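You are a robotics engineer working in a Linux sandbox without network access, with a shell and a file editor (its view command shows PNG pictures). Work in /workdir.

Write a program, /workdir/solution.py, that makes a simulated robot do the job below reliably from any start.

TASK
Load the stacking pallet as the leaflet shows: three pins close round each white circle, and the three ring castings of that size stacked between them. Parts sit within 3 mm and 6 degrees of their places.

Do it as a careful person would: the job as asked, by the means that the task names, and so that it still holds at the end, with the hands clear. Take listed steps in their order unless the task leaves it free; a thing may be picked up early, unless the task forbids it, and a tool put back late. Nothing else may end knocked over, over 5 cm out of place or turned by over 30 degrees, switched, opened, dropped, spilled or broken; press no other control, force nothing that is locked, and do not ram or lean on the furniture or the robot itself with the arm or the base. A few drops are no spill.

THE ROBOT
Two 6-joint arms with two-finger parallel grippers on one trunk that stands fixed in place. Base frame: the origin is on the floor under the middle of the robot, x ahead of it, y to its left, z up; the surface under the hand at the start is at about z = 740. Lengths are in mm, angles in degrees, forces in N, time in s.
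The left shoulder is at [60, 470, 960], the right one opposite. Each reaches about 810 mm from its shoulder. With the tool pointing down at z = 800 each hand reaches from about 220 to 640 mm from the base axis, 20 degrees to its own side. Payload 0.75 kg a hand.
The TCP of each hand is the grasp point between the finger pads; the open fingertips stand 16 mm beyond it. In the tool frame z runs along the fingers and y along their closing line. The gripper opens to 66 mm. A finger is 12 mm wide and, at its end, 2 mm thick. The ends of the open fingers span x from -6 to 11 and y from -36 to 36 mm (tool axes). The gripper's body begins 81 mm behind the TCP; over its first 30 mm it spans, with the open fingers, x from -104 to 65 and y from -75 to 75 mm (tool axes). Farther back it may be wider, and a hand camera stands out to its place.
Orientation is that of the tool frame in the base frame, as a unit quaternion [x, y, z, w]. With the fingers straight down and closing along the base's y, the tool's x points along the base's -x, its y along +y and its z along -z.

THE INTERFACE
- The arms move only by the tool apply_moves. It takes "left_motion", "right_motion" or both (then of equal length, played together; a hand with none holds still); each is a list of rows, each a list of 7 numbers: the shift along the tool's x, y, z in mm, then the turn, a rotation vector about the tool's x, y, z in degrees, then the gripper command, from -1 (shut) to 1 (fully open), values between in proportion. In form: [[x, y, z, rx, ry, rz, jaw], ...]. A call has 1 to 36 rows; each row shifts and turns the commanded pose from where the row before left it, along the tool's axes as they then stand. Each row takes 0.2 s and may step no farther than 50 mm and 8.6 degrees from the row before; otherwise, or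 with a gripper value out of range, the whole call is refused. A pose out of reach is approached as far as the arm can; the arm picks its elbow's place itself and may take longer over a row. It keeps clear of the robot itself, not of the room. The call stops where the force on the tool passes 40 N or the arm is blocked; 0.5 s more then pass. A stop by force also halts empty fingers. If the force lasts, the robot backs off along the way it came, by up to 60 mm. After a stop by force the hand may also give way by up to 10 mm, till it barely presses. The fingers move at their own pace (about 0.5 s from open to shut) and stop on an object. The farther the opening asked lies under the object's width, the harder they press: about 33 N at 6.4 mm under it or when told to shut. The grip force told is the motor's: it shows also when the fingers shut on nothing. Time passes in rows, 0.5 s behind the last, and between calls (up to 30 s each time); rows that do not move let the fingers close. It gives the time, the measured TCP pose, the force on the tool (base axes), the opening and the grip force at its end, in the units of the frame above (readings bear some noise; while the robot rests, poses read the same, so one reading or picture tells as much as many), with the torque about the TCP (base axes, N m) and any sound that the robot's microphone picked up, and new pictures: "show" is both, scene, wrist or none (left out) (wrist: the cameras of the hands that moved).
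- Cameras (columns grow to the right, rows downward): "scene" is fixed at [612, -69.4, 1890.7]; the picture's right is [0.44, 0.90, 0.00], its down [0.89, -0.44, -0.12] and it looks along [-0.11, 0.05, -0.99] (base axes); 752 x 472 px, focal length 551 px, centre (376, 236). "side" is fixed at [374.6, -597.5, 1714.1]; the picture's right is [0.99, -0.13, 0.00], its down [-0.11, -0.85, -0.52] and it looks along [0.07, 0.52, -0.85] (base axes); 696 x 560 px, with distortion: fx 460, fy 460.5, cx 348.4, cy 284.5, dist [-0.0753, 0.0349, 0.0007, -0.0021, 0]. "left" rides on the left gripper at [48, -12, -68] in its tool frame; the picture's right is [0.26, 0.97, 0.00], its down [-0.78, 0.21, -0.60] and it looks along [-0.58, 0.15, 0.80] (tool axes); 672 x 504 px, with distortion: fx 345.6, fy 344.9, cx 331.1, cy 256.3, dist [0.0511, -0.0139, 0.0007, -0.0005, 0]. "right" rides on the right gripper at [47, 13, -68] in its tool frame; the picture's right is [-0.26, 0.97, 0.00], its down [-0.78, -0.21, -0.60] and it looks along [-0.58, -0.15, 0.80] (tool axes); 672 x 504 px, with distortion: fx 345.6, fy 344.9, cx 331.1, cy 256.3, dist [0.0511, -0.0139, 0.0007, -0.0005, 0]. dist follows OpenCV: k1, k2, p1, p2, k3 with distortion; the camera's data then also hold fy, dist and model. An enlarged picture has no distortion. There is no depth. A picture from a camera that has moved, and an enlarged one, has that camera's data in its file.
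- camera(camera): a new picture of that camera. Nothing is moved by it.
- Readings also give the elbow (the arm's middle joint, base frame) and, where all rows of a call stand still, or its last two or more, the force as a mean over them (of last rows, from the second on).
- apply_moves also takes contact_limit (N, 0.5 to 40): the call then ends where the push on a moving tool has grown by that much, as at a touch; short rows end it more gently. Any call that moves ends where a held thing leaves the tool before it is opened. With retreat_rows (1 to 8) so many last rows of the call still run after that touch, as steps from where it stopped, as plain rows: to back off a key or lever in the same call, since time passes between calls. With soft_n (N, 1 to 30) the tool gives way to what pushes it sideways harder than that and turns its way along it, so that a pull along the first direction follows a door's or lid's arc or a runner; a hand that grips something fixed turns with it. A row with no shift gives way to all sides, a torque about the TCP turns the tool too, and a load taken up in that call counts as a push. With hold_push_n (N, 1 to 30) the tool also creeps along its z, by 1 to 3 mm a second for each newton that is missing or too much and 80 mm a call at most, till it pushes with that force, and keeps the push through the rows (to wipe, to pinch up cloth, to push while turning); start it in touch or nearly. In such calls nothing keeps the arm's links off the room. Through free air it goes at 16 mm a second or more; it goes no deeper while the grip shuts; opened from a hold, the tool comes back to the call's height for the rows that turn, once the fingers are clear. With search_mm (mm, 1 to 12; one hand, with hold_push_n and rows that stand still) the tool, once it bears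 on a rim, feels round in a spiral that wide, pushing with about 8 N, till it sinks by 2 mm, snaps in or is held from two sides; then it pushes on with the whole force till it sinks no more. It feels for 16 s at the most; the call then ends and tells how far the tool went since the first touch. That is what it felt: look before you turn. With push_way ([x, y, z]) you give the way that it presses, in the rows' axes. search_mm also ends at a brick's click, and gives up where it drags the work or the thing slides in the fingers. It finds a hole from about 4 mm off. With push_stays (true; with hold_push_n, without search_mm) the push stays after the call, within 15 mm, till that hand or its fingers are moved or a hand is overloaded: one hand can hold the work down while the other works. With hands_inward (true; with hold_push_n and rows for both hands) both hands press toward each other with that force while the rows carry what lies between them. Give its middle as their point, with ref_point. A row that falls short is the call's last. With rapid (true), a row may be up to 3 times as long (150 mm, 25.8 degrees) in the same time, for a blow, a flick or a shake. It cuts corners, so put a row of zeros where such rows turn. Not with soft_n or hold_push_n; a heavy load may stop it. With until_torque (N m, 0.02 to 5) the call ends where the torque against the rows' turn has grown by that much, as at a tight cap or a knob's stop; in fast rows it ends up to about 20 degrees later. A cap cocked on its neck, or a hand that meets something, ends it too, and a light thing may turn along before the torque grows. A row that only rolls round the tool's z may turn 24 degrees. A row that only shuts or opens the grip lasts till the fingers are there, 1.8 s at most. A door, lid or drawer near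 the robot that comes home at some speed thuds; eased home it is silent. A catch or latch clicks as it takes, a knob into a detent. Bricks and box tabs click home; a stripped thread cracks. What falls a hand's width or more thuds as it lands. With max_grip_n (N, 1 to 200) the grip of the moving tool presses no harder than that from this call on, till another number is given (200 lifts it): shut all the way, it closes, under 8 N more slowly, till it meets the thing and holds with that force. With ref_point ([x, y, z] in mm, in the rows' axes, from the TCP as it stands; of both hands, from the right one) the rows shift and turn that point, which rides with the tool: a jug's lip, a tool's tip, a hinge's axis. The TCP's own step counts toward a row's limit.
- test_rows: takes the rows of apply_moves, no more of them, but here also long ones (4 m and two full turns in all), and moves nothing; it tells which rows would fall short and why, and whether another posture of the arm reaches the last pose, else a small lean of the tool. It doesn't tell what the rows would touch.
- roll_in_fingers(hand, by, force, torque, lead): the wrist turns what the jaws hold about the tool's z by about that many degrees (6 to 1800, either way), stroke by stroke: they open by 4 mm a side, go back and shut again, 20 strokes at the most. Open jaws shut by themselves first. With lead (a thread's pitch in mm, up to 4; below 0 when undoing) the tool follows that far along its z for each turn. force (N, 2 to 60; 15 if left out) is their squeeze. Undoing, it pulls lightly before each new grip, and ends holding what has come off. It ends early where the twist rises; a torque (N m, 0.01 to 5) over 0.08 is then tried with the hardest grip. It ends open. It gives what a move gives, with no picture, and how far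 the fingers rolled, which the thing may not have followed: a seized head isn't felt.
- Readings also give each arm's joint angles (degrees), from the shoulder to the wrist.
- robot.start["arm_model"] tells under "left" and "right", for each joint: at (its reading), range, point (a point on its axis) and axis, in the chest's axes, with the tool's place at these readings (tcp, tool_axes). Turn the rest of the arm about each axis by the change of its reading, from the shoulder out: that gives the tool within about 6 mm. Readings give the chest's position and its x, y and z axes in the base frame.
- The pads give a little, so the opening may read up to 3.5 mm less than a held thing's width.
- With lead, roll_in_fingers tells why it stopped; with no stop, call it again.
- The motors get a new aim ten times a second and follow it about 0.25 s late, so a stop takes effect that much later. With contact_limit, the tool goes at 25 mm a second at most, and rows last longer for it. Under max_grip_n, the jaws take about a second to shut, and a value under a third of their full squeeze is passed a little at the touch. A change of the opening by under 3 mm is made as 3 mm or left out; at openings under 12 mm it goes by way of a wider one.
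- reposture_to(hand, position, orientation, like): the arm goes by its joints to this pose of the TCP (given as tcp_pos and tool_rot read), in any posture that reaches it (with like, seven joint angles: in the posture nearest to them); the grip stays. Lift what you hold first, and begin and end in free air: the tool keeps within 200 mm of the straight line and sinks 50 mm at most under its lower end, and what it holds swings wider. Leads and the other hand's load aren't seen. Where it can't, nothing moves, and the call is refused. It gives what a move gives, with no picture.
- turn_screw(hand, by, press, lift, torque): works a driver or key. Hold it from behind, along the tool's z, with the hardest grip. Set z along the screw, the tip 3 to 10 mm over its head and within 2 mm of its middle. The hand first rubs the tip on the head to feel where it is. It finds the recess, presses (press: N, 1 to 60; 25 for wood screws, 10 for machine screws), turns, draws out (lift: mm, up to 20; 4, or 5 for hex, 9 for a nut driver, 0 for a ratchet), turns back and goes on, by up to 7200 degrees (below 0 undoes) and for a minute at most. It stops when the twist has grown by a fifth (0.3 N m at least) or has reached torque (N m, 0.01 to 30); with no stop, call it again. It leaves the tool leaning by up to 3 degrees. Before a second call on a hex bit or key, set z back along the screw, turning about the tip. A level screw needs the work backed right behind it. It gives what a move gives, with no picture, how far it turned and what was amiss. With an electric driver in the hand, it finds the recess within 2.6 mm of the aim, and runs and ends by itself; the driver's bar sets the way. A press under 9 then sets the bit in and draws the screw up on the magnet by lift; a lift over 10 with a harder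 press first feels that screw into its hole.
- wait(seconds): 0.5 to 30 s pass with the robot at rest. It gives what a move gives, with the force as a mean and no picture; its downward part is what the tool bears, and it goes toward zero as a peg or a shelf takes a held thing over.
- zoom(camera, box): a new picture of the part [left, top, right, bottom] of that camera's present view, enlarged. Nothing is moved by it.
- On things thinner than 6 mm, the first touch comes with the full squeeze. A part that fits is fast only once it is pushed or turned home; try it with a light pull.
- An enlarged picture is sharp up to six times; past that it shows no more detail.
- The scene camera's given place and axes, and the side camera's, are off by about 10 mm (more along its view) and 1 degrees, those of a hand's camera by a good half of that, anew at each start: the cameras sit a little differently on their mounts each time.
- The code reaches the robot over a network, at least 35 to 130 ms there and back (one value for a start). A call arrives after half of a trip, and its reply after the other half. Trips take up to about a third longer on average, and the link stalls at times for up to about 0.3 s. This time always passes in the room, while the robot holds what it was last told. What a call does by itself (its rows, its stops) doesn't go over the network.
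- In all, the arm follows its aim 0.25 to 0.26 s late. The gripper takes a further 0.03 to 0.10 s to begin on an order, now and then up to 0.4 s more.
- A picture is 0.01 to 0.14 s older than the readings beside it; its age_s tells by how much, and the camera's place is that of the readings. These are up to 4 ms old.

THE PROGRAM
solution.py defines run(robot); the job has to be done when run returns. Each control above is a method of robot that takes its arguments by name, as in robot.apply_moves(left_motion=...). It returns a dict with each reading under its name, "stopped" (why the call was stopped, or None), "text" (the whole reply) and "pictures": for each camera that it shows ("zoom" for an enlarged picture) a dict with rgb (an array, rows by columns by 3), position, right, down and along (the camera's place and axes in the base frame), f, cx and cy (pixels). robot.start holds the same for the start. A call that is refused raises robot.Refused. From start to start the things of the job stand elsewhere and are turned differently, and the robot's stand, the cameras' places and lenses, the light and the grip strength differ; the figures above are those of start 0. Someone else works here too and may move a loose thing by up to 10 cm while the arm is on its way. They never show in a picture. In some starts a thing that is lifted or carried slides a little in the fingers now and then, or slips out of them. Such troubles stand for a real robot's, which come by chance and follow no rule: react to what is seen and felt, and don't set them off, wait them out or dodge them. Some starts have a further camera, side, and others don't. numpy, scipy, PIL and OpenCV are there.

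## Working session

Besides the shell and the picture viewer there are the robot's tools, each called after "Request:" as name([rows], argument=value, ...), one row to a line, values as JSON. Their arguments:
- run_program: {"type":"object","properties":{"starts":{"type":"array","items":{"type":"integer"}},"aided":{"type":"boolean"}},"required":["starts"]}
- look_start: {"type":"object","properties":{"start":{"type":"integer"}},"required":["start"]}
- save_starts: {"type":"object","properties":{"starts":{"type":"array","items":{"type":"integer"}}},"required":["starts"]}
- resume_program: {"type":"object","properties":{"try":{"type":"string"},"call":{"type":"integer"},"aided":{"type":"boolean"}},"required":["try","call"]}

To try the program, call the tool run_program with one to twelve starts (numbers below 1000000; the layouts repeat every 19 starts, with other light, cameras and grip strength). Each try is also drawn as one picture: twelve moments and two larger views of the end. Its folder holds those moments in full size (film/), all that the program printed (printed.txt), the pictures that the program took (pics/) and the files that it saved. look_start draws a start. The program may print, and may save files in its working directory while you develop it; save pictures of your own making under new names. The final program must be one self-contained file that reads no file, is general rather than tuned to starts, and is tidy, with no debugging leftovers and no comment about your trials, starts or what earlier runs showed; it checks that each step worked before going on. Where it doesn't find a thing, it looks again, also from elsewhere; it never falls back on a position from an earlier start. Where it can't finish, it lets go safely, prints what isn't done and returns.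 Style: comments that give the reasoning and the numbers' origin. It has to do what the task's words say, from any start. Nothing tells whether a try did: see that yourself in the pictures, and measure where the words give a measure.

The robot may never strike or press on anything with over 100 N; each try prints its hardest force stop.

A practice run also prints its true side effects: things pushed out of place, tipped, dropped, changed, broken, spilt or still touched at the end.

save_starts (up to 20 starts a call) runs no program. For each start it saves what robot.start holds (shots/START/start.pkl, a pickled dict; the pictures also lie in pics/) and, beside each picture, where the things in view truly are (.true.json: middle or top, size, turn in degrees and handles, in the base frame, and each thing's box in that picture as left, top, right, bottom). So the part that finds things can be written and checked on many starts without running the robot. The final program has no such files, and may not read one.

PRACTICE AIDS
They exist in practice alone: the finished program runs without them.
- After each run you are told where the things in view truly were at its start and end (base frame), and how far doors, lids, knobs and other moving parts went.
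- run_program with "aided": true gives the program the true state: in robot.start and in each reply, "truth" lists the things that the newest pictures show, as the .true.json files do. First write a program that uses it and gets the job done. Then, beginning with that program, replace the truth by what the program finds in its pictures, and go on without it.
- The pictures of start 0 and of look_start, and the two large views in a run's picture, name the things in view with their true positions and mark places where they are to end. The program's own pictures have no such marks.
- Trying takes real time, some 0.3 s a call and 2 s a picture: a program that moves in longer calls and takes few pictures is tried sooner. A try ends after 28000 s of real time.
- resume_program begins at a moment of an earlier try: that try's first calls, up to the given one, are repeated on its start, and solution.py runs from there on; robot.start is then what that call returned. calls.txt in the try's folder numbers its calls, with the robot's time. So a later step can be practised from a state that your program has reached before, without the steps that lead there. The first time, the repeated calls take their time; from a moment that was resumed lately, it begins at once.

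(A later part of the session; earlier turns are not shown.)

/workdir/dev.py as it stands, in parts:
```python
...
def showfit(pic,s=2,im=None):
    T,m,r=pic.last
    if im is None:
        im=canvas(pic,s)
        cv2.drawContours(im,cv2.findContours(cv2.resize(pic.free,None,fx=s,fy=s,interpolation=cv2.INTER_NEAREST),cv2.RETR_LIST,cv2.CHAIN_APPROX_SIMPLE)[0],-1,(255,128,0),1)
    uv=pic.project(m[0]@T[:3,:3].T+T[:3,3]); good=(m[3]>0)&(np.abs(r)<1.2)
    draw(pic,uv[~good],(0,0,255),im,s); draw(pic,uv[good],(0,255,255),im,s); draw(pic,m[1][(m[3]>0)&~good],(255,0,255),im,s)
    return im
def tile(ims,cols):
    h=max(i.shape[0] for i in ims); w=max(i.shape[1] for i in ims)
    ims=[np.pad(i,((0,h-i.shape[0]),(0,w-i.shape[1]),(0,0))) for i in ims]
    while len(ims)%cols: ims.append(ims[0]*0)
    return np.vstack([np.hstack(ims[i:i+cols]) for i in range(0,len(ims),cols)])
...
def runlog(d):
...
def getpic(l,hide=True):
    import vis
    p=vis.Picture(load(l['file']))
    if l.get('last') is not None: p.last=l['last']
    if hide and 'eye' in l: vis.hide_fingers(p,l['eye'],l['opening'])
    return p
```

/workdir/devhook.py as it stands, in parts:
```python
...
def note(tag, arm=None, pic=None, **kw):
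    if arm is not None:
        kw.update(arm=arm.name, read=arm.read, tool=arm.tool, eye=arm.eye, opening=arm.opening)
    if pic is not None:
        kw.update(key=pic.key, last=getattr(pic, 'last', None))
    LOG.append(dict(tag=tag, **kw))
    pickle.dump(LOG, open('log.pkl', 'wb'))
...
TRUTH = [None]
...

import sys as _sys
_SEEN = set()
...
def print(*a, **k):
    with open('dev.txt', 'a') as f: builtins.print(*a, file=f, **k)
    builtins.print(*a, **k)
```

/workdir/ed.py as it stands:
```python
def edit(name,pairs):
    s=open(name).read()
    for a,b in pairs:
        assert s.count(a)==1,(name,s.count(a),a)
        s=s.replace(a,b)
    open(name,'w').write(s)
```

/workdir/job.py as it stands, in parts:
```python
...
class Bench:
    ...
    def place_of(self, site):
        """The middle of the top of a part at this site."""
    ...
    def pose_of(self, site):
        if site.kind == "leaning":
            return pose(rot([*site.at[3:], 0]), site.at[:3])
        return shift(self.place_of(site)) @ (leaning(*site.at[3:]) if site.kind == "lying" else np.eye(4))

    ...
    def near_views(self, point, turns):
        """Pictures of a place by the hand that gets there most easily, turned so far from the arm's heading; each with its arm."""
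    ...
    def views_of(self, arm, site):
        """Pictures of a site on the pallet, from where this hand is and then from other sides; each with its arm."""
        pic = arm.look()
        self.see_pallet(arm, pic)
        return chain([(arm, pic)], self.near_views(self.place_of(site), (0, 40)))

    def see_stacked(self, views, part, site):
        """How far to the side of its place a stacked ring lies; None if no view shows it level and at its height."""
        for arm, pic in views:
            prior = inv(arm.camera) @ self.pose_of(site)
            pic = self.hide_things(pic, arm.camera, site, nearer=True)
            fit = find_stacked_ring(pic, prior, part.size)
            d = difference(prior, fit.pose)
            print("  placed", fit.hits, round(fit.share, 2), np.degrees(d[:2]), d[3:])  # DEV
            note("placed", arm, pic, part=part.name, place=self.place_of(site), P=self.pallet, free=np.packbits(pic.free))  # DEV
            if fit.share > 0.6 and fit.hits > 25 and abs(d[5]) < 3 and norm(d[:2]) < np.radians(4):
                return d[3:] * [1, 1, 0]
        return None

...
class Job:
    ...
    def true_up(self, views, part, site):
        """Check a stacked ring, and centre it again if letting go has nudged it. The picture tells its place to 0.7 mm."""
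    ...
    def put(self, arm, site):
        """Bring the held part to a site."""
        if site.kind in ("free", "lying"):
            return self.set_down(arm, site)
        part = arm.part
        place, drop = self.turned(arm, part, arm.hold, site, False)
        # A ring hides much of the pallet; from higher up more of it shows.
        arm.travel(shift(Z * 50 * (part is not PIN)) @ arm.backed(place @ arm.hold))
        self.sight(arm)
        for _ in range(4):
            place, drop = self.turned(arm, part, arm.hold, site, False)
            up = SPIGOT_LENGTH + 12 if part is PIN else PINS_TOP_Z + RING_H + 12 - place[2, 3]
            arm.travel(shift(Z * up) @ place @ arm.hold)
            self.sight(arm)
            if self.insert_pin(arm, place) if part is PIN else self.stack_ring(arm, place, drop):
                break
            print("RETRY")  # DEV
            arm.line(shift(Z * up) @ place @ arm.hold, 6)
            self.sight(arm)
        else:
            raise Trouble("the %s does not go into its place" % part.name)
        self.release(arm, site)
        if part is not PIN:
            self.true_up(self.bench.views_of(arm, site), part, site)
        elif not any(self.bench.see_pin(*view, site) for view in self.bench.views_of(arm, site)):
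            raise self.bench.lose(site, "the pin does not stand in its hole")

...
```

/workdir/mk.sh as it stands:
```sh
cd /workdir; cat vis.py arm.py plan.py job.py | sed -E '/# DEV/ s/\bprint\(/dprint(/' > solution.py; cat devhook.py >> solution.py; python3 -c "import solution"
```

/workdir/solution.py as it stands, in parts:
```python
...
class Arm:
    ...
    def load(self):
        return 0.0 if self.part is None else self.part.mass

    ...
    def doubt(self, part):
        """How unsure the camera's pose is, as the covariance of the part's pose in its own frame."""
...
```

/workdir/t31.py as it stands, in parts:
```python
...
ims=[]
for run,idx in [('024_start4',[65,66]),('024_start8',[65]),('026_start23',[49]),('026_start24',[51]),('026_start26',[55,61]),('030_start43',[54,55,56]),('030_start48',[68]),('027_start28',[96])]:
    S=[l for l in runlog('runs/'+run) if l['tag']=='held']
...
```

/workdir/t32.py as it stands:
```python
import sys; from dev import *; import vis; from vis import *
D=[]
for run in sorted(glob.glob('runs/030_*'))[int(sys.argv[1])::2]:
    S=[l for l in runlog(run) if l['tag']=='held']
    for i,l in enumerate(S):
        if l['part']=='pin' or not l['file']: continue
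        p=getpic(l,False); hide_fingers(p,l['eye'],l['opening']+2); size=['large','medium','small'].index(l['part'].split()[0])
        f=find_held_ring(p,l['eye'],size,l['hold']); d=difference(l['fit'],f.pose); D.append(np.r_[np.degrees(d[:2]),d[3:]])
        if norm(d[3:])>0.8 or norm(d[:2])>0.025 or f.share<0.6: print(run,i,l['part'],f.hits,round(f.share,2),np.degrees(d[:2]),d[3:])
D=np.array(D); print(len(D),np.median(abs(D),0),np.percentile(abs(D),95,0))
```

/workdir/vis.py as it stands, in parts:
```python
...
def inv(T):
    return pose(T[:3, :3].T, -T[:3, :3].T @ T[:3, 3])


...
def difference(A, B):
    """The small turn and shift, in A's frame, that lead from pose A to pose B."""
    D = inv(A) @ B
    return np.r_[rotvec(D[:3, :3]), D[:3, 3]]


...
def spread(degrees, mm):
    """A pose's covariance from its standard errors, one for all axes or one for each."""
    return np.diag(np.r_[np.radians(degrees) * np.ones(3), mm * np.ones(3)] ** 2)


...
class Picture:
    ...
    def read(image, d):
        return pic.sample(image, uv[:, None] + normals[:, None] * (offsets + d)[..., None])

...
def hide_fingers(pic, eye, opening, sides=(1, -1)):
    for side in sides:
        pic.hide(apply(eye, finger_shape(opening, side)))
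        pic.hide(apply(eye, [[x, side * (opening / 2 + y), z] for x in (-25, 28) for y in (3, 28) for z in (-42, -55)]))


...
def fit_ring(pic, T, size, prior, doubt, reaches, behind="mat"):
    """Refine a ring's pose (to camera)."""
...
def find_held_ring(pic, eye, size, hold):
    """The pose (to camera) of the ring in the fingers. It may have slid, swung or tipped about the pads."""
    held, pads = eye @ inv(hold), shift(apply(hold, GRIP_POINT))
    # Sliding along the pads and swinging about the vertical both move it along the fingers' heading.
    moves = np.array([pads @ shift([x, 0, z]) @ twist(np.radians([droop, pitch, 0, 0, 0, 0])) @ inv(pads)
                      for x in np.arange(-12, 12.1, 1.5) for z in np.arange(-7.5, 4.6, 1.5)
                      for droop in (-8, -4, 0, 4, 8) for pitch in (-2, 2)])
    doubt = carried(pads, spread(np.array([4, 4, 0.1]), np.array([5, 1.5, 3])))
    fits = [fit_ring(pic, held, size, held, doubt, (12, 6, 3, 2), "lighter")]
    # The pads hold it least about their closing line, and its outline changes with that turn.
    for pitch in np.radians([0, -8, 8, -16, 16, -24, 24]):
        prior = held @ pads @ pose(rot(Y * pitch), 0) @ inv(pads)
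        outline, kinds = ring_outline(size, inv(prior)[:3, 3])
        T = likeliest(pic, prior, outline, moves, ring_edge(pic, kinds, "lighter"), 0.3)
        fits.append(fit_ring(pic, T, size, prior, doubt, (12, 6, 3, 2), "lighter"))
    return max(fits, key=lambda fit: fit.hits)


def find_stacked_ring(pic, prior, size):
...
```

```bash
cd /workdir && cat > t33.py <<'E'
import sys; from dev import *; import vis; from vis import *
ims=[]
for run,i in [('030_start43',78),('030_start45',52),('030_start50',52)]:
    S=[l for l in runlog('runs/'+run) if l['tag']=='held']; l=S[i]
    p=getpic(l,False); hide_fingers(p,l['eye'],l['opening']+2); size=['large','medium','small'].index(l['part'].split()[0])
    f=find_held_ring(p,l['eye'],size,l['hold'])
    for T in (l['fit'],f.pose):
        g=fit_ring(p,T,size,T,spread(.01,.01),(2,),'lighter'); d=difference(l['eye']@inv(l['hold']),T); print(run,g.hits,round(g.share,2),np.degrees(d[:2]),d[3:],l['opening'])
        ims.append(showfit(p,s=1)[:420])
cv2.imwrite('v/a.png',tile([ims[k] for k in (0,2,4,1,3,5)],3))
E
python3 t33.py; awk '/held/{c++} c>=51 && c<=56' runs/030_start45/dev.txt | cut -c1-160
```

```text
030_start43 62 0.67 [-0.04 -0.8 ] [ 0.6  -0.04  0.59] 59.3
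030_start43 93 0.88 [-0.14  4.47] [9.85 0.1  3.46] 59.3
030_start45 52 0.73 [ 0.81 -1.22] [-1.49  1.13 -0.01] 15.0
030_start45 35 0.47 [-1.33 15.88] [ 8.81 -0.45  0.75] 15.0
030_start50 44 0.64 [-0.64 -3.69] [ 1.46  0.03 -0.33] 13.7
030_start50 63 0.79 [ 0.5  -6.14] [-0.84 -1.   -0.55] 13.7
  held 53 0.75 [-0.  -0.1] [0.  0.1 0. ] 
  pallet True 65 0.87 [-0.1  0.  -0.1] [ 0.5  0.6 -0.7]
  held 45 0.63 [0.1 0.1] [-0. -0. -0.] 
  pallet False 75 0.95 [ 0.2 -0.1  0. ] [-0.   0.1  0.8]
  over [-0.2 -0.2  6.2]
  cones [  0.6   1.3 -11.5]
  down [1.  0.4 0.1] 0.0
  centre [1.4 0.2 0.1]
  centre [ 1.9  0.1 -0. ]
  centre [ 0.5 -0.2  0.1]
  let go [0.4 0.3 0.1] [-0.9 -3.4 -4. ]
  sprang [ 0.9 -0.8 -0. ]
  pallet True 103 0.91 [ 0.1 -0.1  0. ] [-0.1 -0.1  0.2]
  placed 78 0.88 [-0.1 -0.1] [0.6 0.1 0.1]
plan medium ring (1, 2) cost 2.1 left tilt 39 depth 9 free [553.6 195.3 756. ] -> stack [1 2]
  ring 103 0.94 [-0.2 -0. ] [ 0.3 -0.8 -0.1]
  ring 58 0.78 [ 0. -0.] [-0.1 -0.1 -0. ]
  grip at [0.6 2.5 0.9]
  lifted 15.0 [ 1.8  0.7 26.5]
  held 46 0.65 [ 0.8 -1.2] [-1.5  1.1 -0. ] 
  held 62 0.87 [ 0.1 -6.8] [ 1.4 -0.7 -1.1] 
  pallet False 25 0.93 [0. 0. 0.] [0. 0. 0.]
  held 58 0.82 [ 0.1 -0.1] [-0.  0.  0.] 
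  pallet False 39 0.65 [-0.  -0.1  0.1] [-0.3 -0.7 -1. ]
  over [0.4 0.3 6.3]
  cones [  0.5   1.6 -10.3]
  down [2.3 0.9 0. ] 0.0
  centre [1.4 1.  0.2]
  centre [0.5 0.8 0.2]
  centre [0.4 0.8 0.2]
  let go [0.7 0.4 0.2] [-3.9 -0.  -4. ]
  sprang [-0.8  0.5  0.8]
  pallet False 91 0.82 [-0.1  0.  -0.1] [-0.4  0.3  0.3]
  placed 65 0.94 [ 0.1 -0.2] [ 1.6  0.5 -0.5]
plan small ring (2, 0) cost 0.4 right tilt 6 depth 10 free [ 592.7 -327.7  756. ] -> stack [2 0]
  ring 105 0.98 [-0.1 -0.1] [-1.2  1.4 -0. ]
  ring 90 1.0 [-0.  -0.1] [-0.2  0.  -0. ]
  grip at [-2.1  0.8 -0.6]
  lifted 12.8 [-1.  -1.3 24.6]
  held 61 1.0 [ 0.5 -0.3] [ 0.1 -0.7  0.1] 
```

View /workdir/v/a.png

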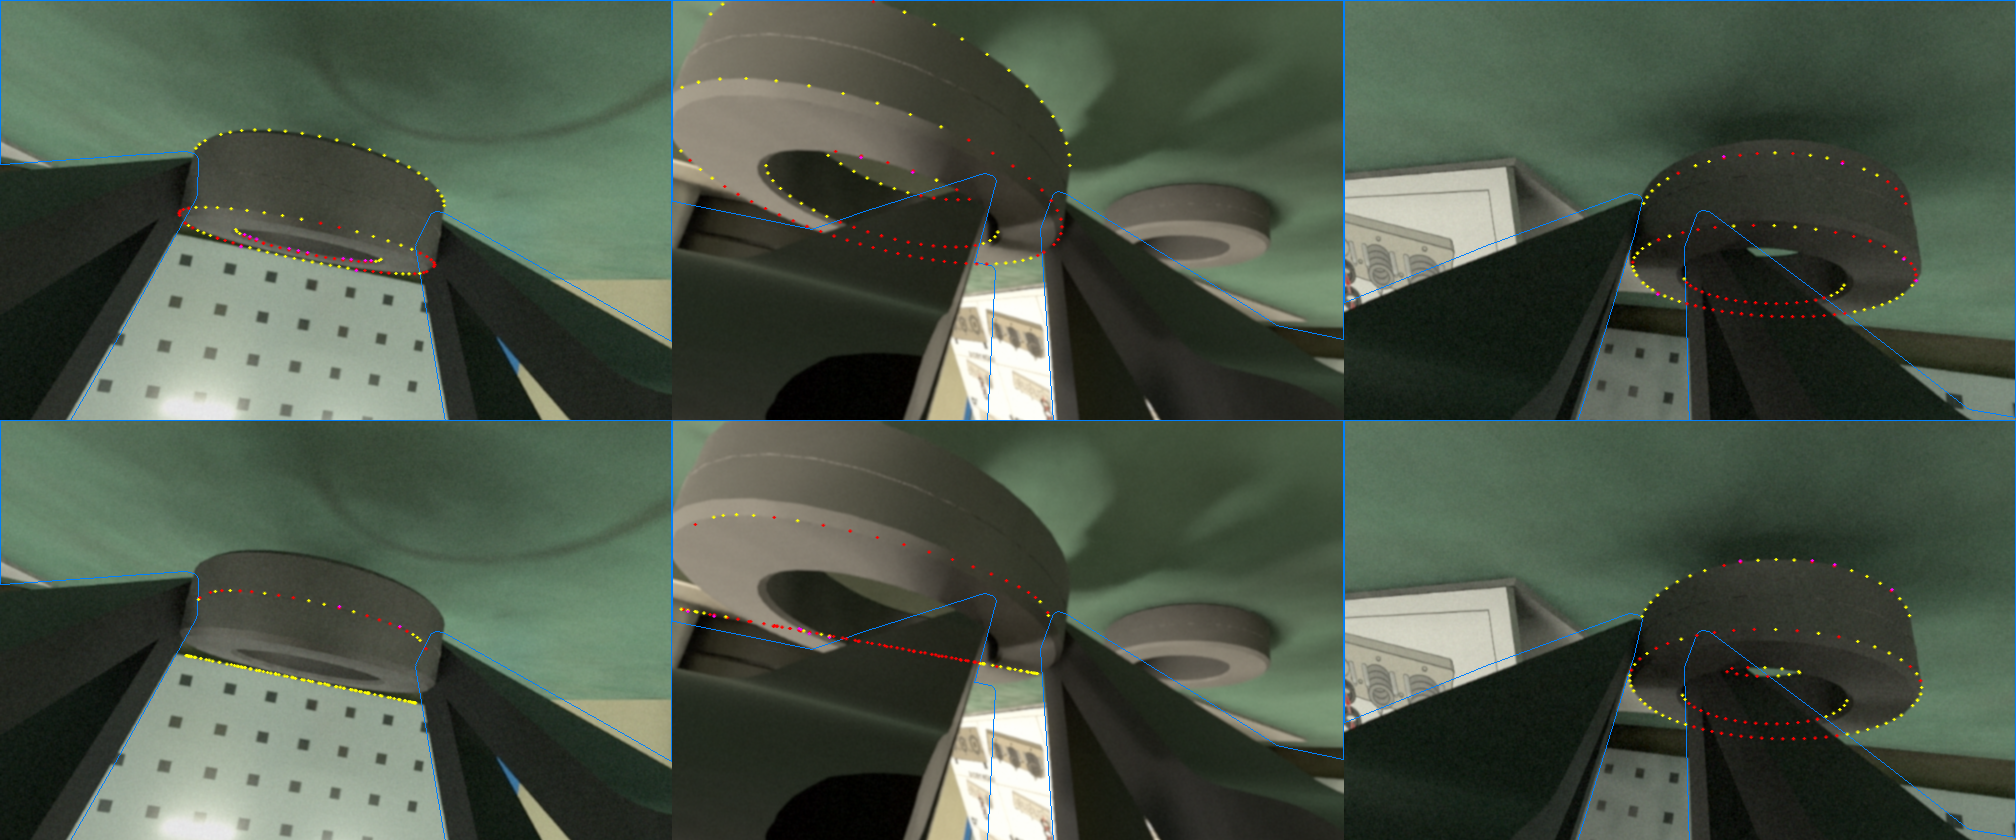

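```bash
cd /workdir && python3 - <<'E'
from ed import edit
edit('vis.py',[('''        fits.append(fit_ring(pic, T, size, prior, doubt, (12, 6, 3, 2), "lighter"))
    return max(fits, key=lambda fit: fit.hits)
''','''        fits.append(fit_ring(pic, T, size, prior, doubt, (12, 6, 3, 2), "lighter"))
    # Seen edge on, the whole top face would fit any straight edge behind it.
    return max(fits, key=lambda fit: fit.hits * (inv(fit.pose)[2, 3] > 5))
''')])
E
sed -i "s#runs/030_\*'))#runs/030_*')+glob.glob('runs/029_*')+glob.glob('runs/026_*'))#" t32.py
(python3 t32.py 0 > o1.txt 2>&1 & python3 t32.py 1 > o2.txt 2>&1; wait); cat o1.txt o2.txt | grep -v "030_start43 [56]"
```

```text
runs/026_start23 49 medium ring 73 0.91 [3.92 4.62] [-7.3  -1.28  6.88]
runs/030_start45 52 medium ring 31 0.43 [1.04 0.77] [ 1.12 -1.14 -0.09]
runs/030_start45 67 small ring 36 0.58 [0. 0.] [0. 0. 0.]
454 [0. 0. 0. 0. 0.] [0.03 0.06 0.02 0.01 0.03]
runs/026_start24 51 medium ring 70 0.93 [-0.53 -4.93] [-3.91  0.63  5.16]
runs/026_start26 55 medium ring 59 0.77 [-1.51 -3.83] [ 0.17 -1.17  1.35]
runs/030_start48 68 small ring 61 0.92 [ 8.29 -7.07] [-2.78 -2.05  5.15]
runs/030_start50 52 small ring 63 0.79 [ 1.15 -2.45] [-2.31 -1.02 -0.09]
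392 [0. 0. 0. 0. 0.] [0.02 0.05 0.01 0.01 0.02]
```

```bash
cd /workdir && python3 - <<'E'
from ed import edit
edit('vis.py',[("for droop in (-8, -4, 0, 4, 8) for pitch in (-2, 2)])","for droop in (-8, -4, 0, 4, 8) for pitch in (-3, 0, 3)])")])
edit('job.py',[('''P=self.pallet, free=np.packbits(pic.free))  # DEV
            if fit.share > 0.6 and fit.hits > 25 and abs(d[5])''','''P=self.pallet, free=np.packbits(pic.free), truth=TRUTH[0], at=site.at, d=d, fit=tuple(fit), doubt=arm.doubt(self.pose_of(site)))  # DEV
            if fit.share > 0.6 and fit.hits > 25 and abs(d[5])'''),
('''            self.true_up(self.bench.views_of(arm, site), part, site)
        elif not any''','''            self.true_up(self.bench.views_of(arm, site), part, site)
            dev_more(self, part, site)  # DEV
        elif not any''')])
edit('devhook.py',[('''import sys as _sys''','''def dev_more(job, part, site):
    if TRUTH[0] is None: return
    note("more")
    for view in job.bench.near_views(job.bench.place_of(site), (0, 45, -45)):
        job.bench.see_stacked([view], part, site)
    note("enough")

import sys as _sys''')])
E
sh mk.sh; python3 -c "import ast;ast.parse(open('solution.py').read())"; python3 - <<'E'
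import pickle
L=pickle.load(open('/workdir/runs/021_start7/log.pkl','rb'))
t=[l['truth'] for l in L if l.get('truth')][-1]
for x in t[:6]: print(x)
print(len(t),{x['name'] for x in t})
E
```

```text
{'name': 'locating pin', 'centre': [498.0, -18.0, 784.0], 'size': [14.0, 14.0, 71.0], 'yaw': -46.0, 'tilt': 0, 'foot_top_z': [748.0, 819.0]}
{'name': 'locating pin', 'centre': [498.0, -94.0, 815.0], 'size': [14.0, 14.0, 71.0], 'yaw': -44.0, 'tilt': 1, 'foot_top_z': [779.0, 850.0]}
{'name': 'locating pin', 'centre': [564.0, -56.0, 784.0], 'size': [14.0, 14.0, 71.0], 'yaw': -51.0, 'tilt': 0, 'foot_top_z': [748.0, 819.0]}
{'name': 'locating pin', 'centre': [495.0, 18.0, 784.0], 'size': [14.0, 14.0, 71.0], 'yaw': -26.0, 'tilt': 0, 'foot_top_z': [748.0, 819.0]}
{'name': 'locating pin', 'centre': [435.0, -306.0, 781.0], 'size': [14.0, 14.0, 71.0], 'yaw': -124.0, 'tilt': 0, 'foot_top_z': [746.0, 817.0]}
{'name': 'locating pin', 'centre': [495.0, 105.0, 784.0], 'size': [14.0, 14.0, 71.0], 'yaw': -161.0, 'tilt': 0, 'foot_top_z': [748.0, 819.0]}
16 {'small ring casting', 'locating pin', 'large ring casting', 'medium ring casting'}
```

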